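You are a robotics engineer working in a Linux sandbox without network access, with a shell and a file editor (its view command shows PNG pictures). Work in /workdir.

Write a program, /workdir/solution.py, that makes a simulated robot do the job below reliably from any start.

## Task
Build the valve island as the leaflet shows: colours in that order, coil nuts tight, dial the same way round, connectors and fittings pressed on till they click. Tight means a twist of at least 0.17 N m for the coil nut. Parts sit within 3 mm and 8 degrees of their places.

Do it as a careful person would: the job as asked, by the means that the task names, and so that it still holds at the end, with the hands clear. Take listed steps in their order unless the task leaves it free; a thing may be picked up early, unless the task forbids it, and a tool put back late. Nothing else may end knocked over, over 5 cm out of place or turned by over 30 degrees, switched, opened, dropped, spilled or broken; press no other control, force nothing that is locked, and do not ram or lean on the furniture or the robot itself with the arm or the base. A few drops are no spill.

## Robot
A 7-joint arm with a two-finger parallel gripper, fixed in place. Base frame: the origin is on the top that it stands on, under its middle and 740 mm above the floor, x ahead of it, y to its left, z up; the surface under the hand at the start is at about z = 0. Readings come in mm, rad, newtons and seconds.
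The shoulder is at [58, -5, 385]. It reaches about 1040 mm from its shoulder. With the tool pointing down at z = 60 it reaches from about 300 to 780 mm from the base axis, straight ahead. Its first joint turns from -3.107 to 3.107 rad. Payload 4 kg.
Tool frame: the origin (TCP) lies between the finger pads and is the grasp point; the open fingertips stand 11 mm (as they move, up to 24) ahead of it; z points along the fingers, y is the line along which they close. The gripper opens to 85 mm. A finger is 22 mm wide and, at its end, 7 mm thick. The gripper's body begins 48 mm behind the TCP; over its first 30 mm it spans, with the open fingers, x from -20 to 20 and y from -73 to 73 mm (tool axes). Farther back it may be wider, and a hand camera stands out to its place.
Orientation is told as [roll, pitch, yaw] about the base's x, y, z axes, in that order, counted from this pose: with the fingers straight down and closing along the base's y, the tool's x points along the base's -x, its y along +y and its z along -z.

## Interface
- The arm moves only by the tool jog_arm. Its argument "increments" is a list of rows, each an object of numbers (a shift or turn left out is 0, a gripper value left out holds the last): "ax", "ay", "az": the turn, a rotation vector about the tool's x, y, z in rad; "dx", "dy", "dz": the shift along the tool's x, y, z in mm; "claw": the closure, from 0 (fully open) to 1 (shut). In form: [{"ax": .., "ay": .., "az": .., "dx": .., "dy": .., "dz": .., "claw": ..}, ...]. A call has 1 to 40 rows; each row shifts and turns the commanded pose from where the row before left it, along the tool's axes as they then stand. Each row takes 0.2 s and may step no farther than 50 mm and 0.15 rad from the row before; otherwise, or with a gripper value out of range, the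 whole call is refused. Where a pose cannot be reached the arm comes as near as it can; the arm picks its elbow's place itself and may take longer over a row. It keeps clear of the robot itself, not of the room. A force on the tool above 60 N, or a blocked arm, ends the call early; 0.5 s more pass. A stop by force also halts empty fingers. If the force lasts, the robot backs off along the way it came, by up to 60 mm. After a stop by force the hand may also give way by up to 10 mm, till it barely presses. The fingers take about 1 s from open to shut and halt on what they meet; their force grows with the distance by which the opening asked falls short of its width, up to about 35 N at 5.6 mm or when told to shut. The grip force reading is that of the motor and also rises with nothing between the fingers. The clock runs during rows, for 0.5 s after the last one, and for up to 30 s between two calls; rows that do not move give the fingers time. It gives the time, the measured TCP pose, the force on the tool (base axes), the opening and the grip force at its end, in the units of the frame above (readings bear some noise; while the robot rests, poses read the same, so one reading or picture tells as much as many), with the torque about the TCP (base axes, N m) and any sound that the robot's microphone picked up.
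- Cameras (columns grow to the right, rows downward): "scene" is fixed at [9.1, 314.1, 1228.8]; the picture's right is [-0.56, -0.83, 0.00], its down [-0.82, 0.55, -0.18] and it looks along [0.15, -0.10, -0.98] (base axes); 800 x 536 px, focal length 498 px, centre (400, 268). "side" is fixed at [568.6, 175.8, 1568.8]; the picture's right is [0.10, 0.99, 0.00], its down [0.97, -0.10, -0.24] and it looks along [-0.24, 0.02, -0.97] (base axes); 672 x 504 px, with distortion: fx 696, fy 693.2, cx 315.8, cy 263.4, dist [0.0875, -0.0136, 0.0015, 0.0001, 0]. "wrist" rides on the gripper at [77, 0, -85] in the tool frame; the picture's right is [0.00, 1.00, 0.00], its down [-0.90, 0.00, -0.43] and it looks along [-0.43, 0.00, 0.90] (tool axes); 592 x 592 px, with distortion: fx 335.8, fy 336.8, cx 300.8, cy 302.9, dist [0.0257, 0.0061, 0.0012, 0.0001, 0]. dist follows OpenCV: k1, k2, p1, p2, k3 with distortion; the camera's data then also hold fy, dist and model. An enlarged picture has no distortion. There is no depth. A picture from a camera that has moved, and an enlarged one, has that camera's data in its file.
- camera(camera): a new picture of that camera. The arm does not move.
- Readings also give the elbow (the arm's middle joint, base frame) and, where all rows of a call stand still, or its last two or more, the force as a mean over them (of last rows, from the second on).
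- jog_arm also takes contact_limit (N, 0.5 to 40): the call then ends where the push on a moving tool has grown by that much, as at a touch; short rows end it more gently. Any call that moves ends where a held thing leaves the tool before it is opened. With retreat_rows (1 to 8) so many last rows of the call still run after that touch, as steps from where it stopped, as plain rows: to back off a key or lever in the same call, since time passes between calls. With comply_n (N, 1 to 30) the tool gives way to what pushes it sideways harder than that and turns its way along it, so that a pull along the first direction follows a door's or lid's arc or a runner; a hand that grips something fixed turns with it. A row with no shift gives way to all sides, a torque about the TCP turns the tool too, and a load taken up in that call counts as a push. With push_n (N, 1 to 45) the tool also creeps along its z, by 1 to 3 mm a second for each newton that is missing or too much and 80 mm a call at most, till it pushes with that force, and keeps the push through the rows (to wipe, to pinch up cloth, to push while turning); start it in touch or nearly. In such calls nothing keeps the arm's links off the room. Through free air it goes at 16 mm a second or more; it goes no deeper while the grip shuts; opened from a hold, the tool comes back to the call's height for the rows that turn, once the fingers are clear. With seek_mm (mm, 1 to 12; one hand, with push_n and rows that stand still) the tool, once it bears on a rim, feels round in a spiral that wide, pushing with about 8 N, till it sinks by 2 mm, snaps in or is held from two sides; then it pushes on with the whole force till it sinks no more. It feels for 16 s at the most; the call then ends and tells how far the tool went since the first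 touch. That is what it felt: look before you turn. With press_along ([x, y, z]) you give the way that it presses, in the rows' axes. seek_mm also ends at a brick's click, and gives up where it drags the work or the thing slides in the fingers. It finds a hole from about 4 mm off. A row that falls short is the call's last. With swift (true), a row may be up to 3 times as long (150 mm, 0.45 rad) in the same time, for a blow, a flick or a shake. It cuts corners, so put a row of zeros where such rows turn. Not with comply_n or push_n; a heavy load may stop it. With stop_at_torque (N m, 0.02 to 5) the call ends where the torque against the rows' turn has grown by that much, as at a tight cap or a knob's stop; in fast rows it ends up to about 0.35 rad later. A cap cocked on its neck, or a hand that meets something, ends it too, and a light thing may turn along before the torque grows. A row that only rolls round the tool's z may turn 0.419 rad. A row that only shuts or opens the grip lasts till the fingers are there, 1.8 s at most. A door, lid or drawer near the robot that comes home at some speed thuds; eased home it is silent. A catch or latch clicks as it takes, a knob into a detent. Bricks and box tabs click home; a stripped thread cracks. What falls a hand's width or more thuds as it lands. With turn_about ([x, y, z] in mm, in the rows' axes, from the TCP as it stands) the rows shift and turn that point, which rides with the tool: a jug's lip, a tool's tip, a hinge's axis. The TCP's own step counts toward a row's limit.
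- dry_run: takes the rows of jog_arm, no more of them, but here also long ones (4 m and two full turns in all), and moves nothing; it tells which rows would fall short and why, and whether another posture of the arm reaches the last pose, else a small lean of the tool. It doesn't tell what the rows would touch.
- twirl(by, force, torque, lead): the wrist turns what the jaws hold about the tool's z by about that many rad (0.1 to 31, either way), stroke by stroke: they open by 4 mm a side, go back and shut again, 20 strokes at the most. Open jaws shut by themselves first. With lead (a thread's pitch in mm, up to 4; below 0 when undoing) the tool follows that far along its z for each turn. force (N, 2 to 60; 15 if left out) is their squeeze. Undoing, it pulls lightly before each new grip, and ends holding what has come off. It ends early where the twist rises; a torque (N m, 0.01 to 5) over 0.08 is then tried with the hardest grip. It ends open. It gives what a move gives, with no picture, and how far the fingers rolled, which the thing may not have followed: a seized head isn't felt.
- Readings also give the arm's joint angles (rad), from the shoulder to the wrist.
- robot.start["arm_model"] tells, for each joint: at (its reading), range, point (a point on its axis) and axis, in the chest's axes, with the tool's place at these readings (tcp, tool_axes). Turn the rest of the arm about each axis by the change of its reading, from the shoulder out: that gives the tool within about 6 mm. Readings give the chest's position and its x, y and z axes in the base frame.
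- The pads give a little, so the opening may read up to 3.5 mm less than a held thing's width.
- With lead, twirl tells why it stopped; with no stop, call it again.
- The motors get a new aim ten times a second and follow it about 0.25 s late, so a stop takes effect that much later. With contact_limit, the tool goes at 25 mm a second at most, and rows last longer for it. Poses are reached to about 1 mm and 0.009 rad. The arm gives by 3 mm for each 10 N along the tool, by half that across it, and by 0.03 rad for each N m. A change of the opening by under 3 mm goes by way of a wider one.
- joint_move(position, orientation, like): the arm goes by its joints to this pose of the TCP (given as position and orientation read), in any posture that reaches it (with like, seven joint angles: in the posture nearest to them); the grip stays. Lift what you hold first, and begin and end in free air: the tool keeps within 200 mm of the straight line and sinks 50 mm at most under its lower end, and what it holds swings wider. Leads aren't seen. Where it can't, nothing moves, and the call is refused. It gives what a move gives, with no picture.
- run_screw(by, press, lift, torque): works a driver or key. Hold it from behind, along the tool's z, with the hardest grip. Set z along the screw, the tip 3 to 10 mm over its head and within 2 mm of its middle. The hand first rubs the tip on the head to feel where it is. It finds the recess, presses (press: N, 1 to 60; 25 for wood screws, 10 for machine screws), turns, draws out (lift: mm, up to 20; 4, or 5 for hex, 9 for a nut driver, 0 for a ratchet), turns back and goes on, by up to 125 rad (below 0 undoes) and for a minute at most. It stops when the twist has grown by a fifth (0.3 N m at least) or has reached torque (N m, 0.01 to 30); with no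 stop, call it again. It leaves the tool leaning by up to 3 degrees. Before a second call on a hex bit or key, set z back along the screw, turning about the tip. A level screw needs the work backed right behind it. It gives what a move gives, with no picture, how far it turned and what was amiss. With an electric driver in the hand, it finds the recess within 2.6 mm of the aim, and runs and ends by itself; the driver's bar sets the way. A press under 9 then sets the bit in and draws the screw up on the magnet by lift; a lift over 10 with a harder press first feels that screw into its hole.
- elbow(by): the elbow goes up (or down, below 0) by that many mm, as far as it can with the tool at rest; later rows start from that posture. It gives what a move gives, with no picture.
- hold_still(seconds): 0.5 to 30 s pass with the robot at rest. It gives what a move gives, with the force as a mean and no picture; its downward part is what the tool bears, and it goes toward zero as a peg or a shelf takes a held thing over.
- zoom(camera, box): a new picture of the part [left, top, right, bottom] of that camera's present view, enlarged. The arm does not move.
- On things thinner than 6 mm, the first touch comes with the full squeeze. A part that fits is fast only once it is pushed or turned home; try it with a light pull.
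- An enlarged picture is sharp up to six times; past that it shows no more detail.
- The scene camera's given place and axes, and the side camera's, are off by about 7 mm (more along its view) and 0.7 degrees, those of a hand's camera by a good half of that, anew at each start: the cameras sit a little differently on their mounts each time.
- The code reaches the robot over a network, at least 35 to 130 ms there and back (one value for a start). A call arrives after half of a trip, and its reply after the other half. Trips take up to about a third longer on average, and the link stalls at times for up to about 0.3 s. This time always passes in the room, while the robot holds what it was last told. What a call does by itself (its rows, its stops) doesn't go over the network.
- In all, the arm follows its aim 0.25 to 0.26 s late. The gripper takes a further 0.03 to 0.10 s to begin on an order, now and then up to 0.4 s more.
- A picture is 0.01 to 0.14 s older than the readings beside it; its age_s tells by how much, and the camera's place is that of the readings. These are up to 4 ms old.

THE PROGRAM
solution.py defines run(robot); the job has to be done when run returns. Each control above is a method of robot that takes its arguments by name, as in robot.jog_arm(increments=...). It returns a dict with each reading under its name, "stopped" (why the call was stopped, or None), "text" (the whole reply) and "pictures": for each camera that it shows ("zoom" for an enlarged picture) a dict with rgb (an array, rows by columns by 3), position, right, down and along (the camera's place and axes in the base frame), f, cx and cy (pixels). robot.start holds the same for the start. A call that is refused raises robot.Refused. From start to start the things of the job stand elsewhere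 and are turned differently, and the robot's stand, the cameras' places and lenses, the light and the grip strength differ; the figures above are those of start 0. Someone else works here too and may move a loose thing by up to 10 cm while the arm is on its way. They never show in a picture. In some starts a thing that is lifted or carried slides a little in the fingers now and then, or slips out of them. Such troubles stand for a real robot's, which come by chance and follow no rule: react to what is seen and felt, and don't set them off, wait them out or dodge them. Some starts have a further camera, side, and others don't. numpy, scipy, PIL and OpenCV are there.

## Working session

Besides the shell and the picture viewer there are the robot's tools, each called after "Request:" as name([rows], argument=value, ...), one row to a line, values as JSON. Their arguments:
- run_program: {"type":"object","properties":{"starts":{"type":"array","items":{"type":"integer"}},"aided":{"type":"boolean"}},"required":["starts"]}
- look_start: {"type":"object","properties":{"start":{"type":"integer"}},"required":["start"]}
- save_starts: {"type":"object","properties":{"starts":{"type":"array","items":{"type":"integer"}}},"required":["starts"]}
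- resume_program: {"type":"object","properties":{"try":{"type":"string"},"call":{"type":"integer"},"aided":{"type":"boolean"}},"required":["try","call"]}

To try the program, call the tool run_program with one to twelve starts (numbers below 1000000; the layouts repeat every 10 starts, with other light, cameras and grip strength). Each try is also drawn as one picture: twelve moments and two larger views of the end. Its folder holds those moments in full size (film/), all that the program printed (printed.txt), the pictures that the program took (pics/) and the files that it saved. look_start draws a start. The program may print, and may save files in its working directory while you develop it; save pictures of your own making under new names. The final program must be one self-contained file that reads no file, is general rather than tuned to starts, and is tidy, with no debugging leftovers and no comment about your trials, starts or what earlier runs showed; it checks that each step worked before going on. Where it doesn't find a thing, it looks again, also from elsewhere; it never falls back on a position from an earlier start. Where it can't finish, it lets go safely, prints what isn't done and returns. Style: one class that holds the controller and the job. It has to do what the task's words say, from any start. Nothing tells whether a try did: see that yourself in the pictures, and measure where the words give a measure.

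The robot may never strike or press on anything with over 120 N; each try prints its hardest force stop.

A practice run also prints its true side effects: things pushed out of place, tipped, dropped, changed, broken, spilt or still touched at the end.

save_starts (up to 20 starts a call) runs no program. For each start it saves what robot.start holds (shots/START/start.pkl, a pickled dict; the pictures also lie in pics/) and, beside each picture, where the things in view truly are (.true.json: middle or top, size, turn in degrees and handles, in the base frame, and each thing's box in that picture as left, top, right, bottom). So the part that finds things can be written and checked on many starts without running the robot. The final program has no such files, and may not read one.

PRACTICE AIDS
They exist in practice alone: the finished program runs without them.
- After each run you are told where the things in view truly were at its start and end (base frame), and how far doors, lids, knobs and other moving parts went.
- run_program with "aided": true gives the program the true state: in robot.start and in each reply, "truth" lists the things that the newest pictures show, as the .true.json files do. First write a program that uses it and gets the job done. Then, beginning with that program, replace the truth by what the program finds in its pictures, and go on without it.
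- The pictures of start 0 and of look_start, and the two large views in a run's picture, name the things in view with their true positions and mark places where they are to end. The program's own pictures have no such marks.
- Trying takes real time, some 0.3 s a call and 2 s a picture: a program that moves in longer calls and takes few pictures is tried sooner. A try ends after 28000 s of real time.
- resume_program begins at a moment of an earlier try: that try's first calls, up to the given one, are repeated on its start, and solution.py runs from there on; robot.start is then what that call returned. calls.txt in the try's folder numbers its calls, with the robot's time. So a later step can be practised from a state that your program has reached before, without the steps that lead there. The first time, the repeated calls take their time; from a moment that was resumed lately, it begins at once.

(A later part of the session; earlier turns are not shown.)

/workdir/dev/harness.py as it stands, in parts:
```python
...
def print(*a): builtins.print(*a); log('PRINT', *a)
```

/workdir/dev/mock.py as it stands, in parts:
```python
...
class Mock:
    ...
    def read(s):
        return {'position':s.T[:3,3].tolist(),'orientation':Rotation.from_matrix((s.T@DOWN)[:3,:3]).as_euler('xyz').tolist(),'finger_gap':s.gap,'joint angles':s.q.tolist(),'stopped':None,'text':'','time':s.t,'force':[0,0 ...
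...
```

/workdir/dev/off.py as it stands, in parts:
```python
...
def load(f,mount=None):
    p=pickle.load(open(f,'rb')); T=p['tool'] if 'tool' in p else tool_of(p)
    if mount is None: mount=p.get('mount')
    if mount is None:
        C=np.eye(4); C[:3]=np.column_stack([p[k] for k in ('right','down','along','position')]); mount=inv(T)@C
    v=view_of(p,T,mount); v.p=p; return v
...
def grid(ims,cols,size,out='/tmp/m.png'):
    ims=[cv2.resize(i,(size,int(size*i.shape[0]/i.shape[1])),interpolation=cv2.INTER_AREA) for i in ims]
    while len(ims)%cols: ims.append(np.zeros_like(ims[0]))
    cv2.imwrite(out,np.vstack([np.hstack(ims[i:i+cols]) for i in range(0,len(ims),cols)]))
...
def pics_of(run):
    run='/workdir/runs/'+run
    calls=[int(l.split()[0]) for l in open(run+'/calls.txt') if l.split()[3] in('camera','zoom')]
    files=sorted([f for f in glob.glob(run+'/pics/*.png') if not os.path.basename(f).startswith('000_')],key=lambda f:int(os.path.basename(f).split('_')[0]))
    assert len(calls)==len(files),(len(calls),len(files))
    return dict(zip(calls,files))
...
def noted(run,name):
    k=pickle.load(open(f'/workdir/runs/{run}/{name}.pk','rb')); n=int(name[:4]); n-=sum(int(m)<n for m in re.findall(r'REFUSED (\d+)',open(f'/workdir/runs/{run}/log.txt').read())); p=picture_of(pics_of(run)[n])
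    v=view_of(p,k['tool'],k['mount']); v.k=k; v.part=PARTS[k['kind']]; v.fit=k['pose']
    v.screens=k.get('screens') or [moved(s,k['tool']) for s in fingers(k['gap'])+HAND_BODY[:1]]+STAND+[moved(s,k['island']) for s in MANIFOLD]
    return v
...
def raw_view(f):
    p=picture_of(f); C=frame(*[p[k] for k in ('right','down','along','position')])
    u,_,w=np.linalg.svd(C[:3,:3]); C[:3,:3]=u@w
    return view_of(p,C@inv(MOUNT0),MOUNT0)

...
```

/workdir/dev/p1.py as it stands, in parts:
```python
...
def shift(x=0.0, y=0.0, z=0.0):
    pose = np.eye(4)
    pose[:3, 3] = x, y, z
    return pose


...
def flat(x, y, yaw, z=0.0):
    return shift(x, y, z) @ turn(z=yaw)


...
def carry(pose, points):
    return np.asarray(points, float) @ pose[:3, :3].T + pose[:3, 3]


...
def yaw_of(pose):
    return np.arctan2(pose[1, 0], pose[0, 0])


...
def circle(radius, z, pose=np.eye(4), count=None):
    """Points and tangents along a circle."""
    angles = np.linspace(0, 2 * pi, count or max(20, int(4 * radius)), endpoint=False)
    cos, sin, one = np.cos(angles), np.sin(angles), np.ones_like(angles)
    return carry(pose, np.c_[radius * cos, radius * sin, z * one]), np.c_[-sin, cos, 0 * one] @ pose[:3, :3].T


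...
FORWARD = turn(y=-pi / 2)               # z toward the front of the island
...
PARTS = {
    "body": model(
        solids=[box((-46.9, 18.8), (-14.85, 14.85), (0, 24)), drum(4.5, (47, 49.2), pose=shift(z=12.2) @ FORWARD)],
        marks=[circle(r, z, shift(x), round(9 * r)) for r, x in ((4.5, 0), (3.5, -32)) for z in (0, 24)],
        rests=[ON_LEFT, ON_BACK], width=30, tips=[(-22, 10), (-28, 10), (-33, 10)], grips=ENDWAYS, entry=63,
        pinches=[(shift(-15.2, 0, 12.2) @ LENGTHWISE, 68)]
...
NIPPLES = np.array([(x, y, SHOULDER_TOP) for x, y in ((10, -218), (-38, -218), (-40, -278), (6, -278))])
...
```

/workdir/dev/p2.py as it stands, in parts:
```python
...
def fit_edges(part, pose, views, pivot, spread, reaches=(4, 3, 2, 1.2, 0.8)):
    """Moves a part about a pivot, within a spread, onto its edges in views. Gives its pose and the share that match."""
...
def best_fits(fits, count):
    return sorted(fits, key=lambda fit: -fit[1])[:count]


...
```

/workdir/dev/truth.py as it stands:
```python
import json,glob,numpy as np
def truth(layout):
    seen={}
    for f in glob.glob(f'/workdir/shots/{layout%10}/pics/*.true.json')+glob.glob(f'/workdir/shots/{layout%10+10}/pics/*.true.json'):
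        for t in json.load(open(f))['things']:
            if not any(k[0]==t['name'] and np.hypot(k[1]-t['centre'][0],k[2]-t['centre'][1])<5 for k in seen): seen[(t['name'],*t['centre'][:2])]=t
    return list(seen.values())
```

View /tmp/m.png

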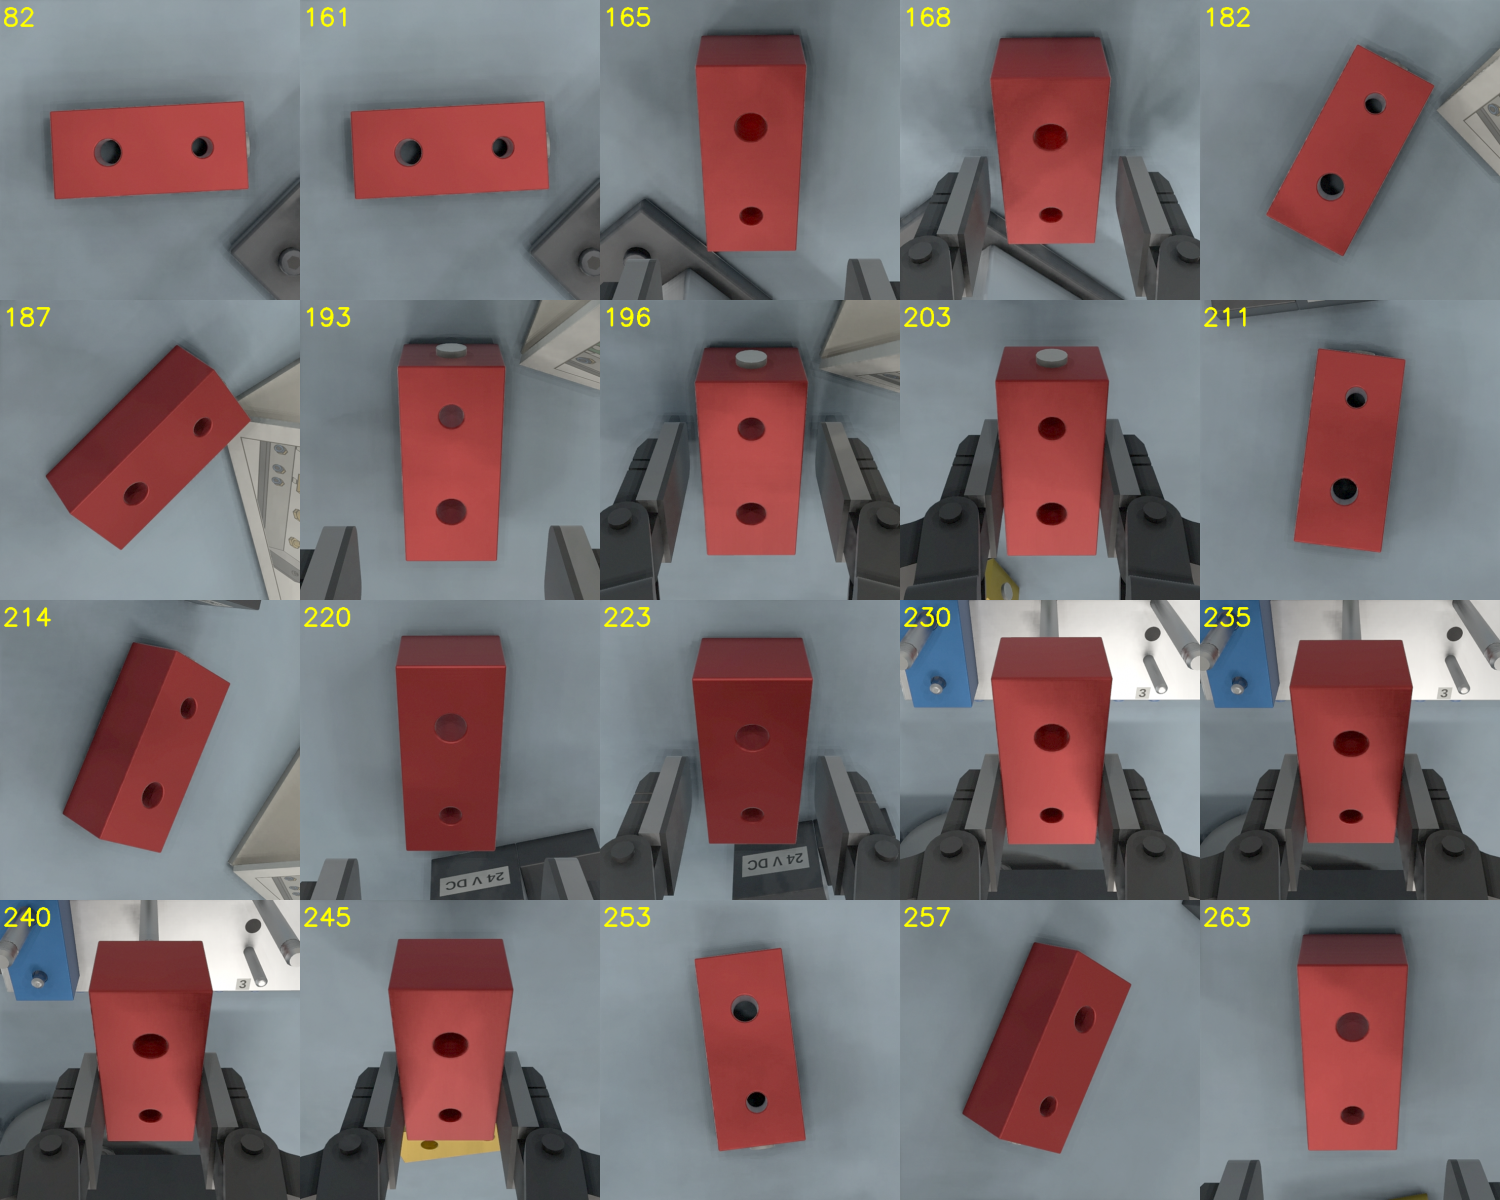

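```bash
cd /workdir; cat > /tmp/btn.py <<'E'
exec(open('/workdir/dev/off.py').read())
Y=[310,210,310,10,210,160,110,310,210,310]
for s in range(119,131):
    P=pics_of(f'041_start{s}'); v=raw_view(P[max(P)]); seat=flat(302,Y[s%10],0)@shift(*NIPPLES[3])
    p,sh=best_fits([fit_edges(PARTS['gauge'],seat@shift(x,y,z),[v],seat@shift(x,y,z),(4,4,4,0,0,0.1),(4,3,2,1.2,0.8)) for x,y,z in product((-3,0,3),repeat=3)],1)[0]
    print(s,'dial',round(np.degrees(yaw_of(p)),1),round(sh,2),end=' | ')
print()
body=PARTS['body']
def button_height(v,pose):
    plain=Rec(solids=body.solids[:1],marks=body.marks)
    pose,sh=fit_edges(plain,pose,[v],pose@shift(*body.middle),(2,2,2,.03,.03,.03),(2,1.2,.8,.5))
    eye=carry(inv(pose),v.eye)
    if eye[0]>-70: return None
    pts,tan=circle(4.5,49.2,shift(z=12)@FORWARD,80)
    btn=Rec(solids=[],marks=[(pts,tan)])
    q,s2=fit_edges(btn,pose,[v],pose,(0,1,1,0,0,0),(1.2,.8,.5))
    return np.r_[(inv(pose)@q)[1:3,3],sh,s2,np.degrees(np.arctan2(eye[2]-12,-eye[0]-49))]
for run in sorted(glob.glob('/workdir/runs/03[78]_start*'))+['/workdir/runs/024_start51','/workdir/runs/018_start45']:
    r=os.path.basename(run)
    for f in sorted(glob.glob(run+'/0[0-3]*[bc].pk')):
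        k=pickle.load(open(f,'rb'))
        if k['kind']!='body' or k['share']<0.7: continue
        if carry(inv(k['pose']),(k['tool']@k['mount'])[:3,3])[0]>-70: continue
        n=os.path.basename(f)[:-3]; v=noted(r,n); h=button_height(v,v.fit)
        if h is not None: print(r,n,h)
E
python3 /tmp/btn.py | head -60
```

```text
119 dial -0.4 0.88 | 120 dial -0.0 0.88 | 121 dial 0.2 0.89 | 122 dial 0.4 0.87 | 123 dial 0.5 0.89 | 124 dial -0.5 0.88 | 125 dial -0.1 0.89 | 126 dial -0.0 0.88 | 127 dial 0.4 0.85 | 128 dial 0.5 0.89 | 129 dial 0.3 0.88 | 130 dial 0.5 0.88 | 
037_start100 0162b [-0.04  0.23  0.92  0.97 73.23]
037_start100 0165b [-0.09  0.14  0.92  0.97 65.63]
037_start100 0173c [ 0.01 -0.19  0.94  0.96 65.34]
037_start101 0217b [ 0.02  0.79  0.76  0.84 79.76]
037_start101 0220b [ 0.01  0.47  0.86  0.98 70.63]
037_start101 0246b [ 0.01  0.06  0.78  0.89 78.8 ]
037_start101 0249b [-0.01  0.06  0.89  0.99 70.15]
037_start101 0256c [ 0.04  0.08  0.93  0.98 70.32]
037_start98 0193b [-0.02  0.77  0.77  0.79 80.88]
037_start98 0196b [-0.01  0.68  0.9   0.97 72.02]
037_start98 0203c [-0.03  0.4   0.94  0.98 71.83]
037_start99 0152b [ 0.04 -0.09  0.91  0.98 71.74]
037_start99 0155b [-0.02 -0.04  0.92  0.96 62.58]
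037_start99 0177b [ 0.04 -0.06  0.92  0.96 71.77]
037_start99 0180b [-0.08  0.03  0.92  0.96 62.59]
037_start99 0188c [ 0.03 -0.2   0.95  0.96 62.38]
038_start100 0162b [-0.02  0.18  0.91  0.98 73.12]
038_start100 0165b [-0.09  0.19  0.93  0.95 65.14]
038_start100 0173c [ 0.   -0.18  0.94  0.96 64.66]
038_start108 0177b [-0.03  0.78  0.78  0.79 80.13]
038_start108 0180b [-0.04  0.55  0.91  0.95 70.41]
038_start108 0187c [ 0.05 -0.2   0.92  0.97 69.7 ]
038_start109 0153b [ 0.05 -0.05  0.92  0.96 70.49]
038_start109 0156b [ 0.03 -0.05  0.93  0.95 61.07]
038_start109 0164c [ 0.03 -0.14  0.95  0.98 60.72]
038_start110 0160b [-0.02  0.16  0.91  0.99 74.2 ]
038_start110 0163b [-0.07  0.14  0.93  0.97 65.75]
038_start110 0171c [ 0.01 -0.06  0.95  0.98 65.49]
038_start111 0205b [ 0.02  0.81  0.75  0.81 80.66]
038_start111 0208b [-0.01 -0.02  0.89  0.99 72.  ]
038_start111 0215c [-0.   -0.03  0.92  0.98 71.92]
038_start118 0176b [ 0.06  0.63  0.78  0.76 81.89]
038_start118 0179b [-0.01  0.64  0.91  0.95 74.74]
038_start118 0186c [-0.04  0.51  0.93  0.94 74.44]
024_start51 0280b [ 0.   0.   0.8  0.9 77.4]
024_start51 0283b [ 0.02  0.12  0.89  0.99 68.68]
024_start51 0290c [ 0.04 -0.03  0.94  0.99 68.27]
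```

```bash
cd /workdir; python3 - <<'E'
exec(open('/workdir/dev/off.py').read())
P=pics_of('041_start122'); ims=[]
targets=[(302,310-54*i,99) for i in range(4)]+[tuple(carry(flat(302,310,0),n)+(0,0,15)) for n in NIPPLES]
for t in targets:
    for c in sorted(P,reverse=True):
        if 'zoom' not in P[c]: continue
        p=json.load(open(P[c][:-4]+'.json')); d=np.array(t)-p['position']
        u=np.array([d@p['right'],d@p['down']])/(d@p['along'])*p['f']+[p['cx'],p['cy']]
        if (abs(u-296)<70).all() and norm(d)<170:
            im=(255*(cv2.imread(P[c])/255)**0.6).astype(np.uint8); cv2.putText(im,f'{c} y{t[1]:.0f}',(5,50),0,1.5,(0,255,255),3); ims.append(im); break
grid(ims,4,300)
E
```

```text
(no output)
```

View /tmp/m.png

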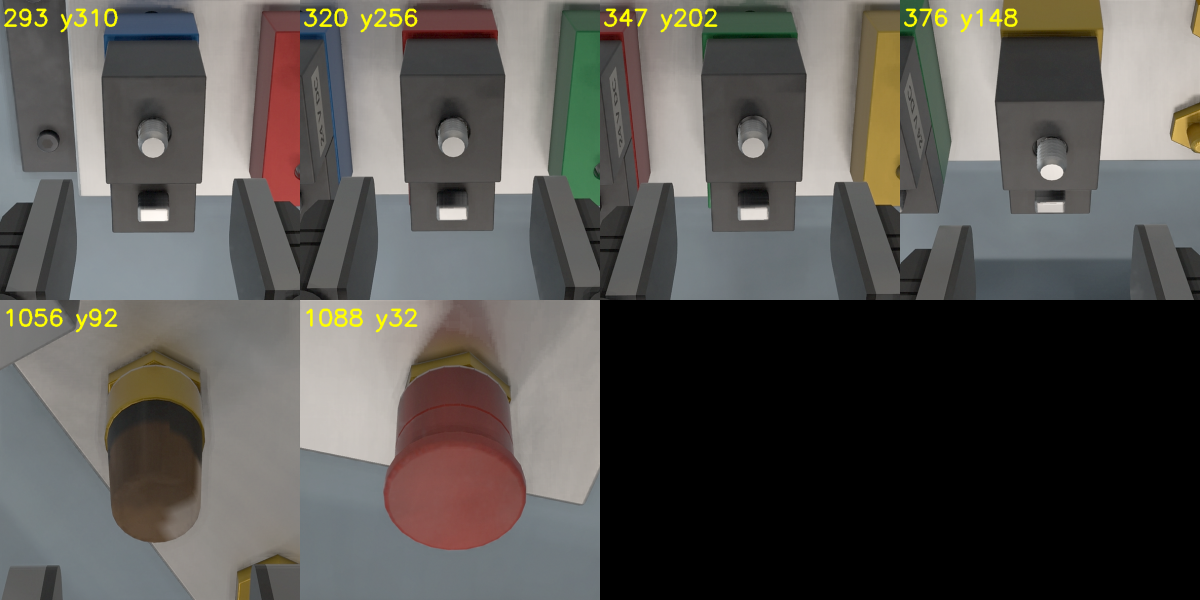

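```bash
cd /workdir; python3 - <<'E'
exec(open('/workdir/dev/off.py').read())
Y=[310,210,310,10,210,160,110,310,210,310]; ims=[]
for s in range(119,131):
    P=pics_of(f'041_start{s}'); y=Y[s%10]
    targets=[(269,y-54*i,89) for i in range(4)]+[tuple(carry(flat(302,y,0),n)+(0,0,14)) for n in NIPPLES[:3]]
    for t in targets:
        for c in sorted(P,reverse=True):
            if 'zoom' not in P[c]: continue
            p=json.load(open(P[c][:-4]+'.json')); d=np.array(t)-p['position']
            u=np.array([d@p['right'],d@p['down']])/(d@p['along'])*p['f']+[p['cx'],p['cy']]
            if (abs(u-296)<130).all() and norm(d)<230:
                im=(255*(cv2.imread(P[c])/255)**0.6).astype(np.uint8); cv2.putText(im,f'{s}',(5,80),0,3,(0,255,255),6); ims.append(im); break
        else: ims.append(np.zeros((592,592,3),np.uint8))
grid(ims,14,130)
E
```

```text
(no output)
```

View /tmp/m.png

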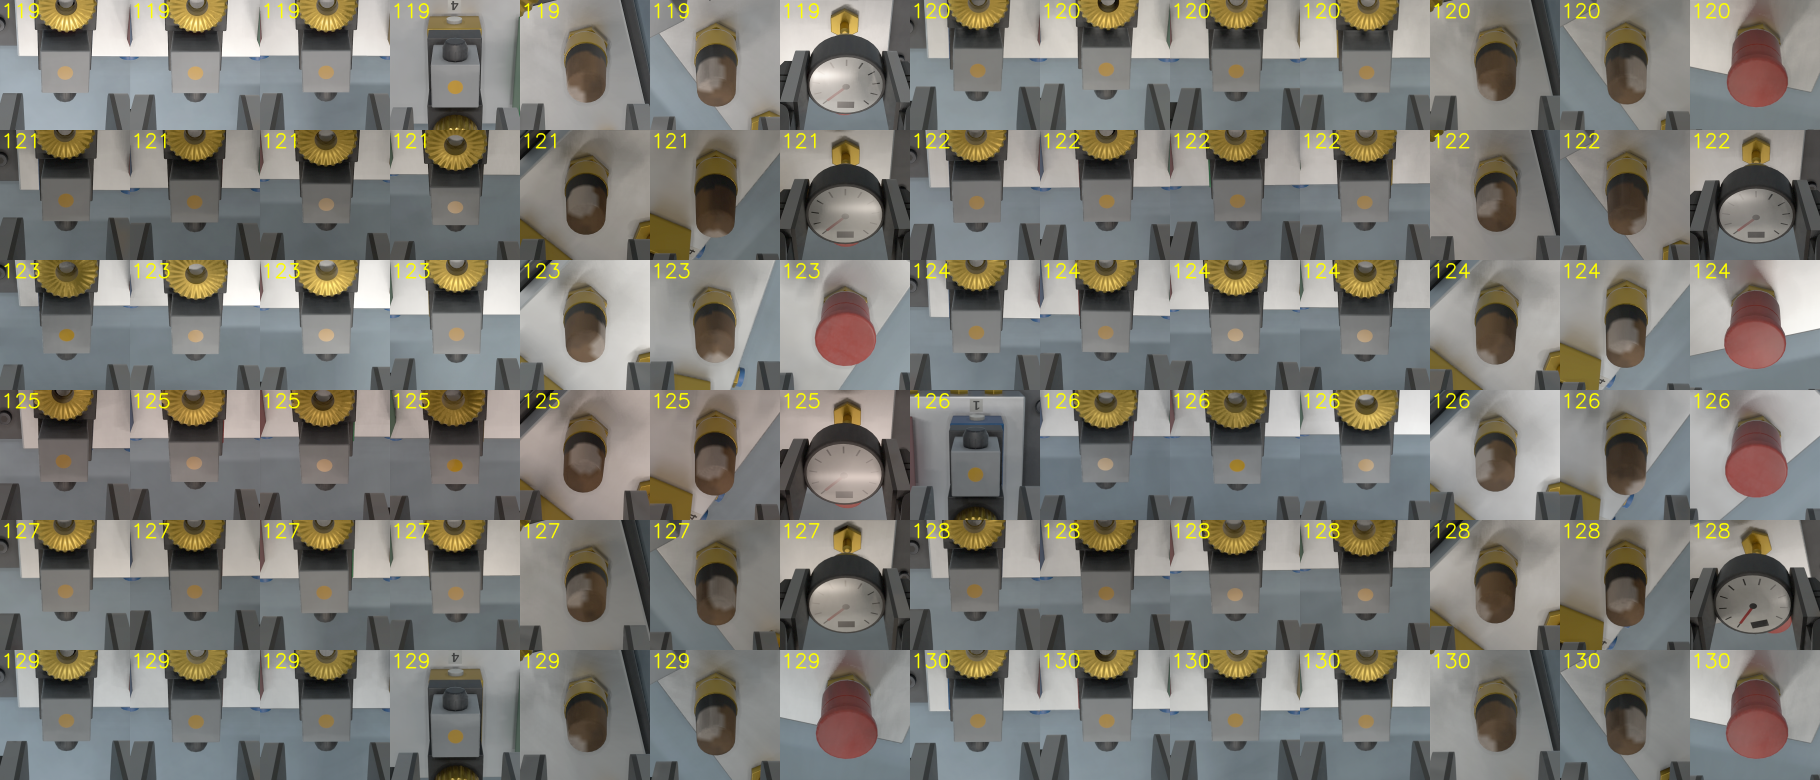

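```bash
cd /workdir; cmp solution.py runs/041_start130/solution.py && echo same; grep -c 'slipped' runs/041_start1*/printed.txt | grep -v ':0'; grep -c 'lies badly' runs/041_start1*/printed.txt | grep -v ':0'; grep -c 'no longer' runs/041_start1*/printed.txt | grep -v ':0'
```

```text
same
runs/041_start123/printed.txt:5
runs/041_start129/printed.txt:3
runs/041_start123/printed.txt:2
runs/041_start126/printed.txt:3
runs/041_start121/printed.txt:1
runs/041_start123/printed.txt:1
runs/041_start126/printed.txt:1
runs/041_start128/printed.txt:1
runs/041_start129/printed.txt:1
runs/041_start130/printed.txt:1
```

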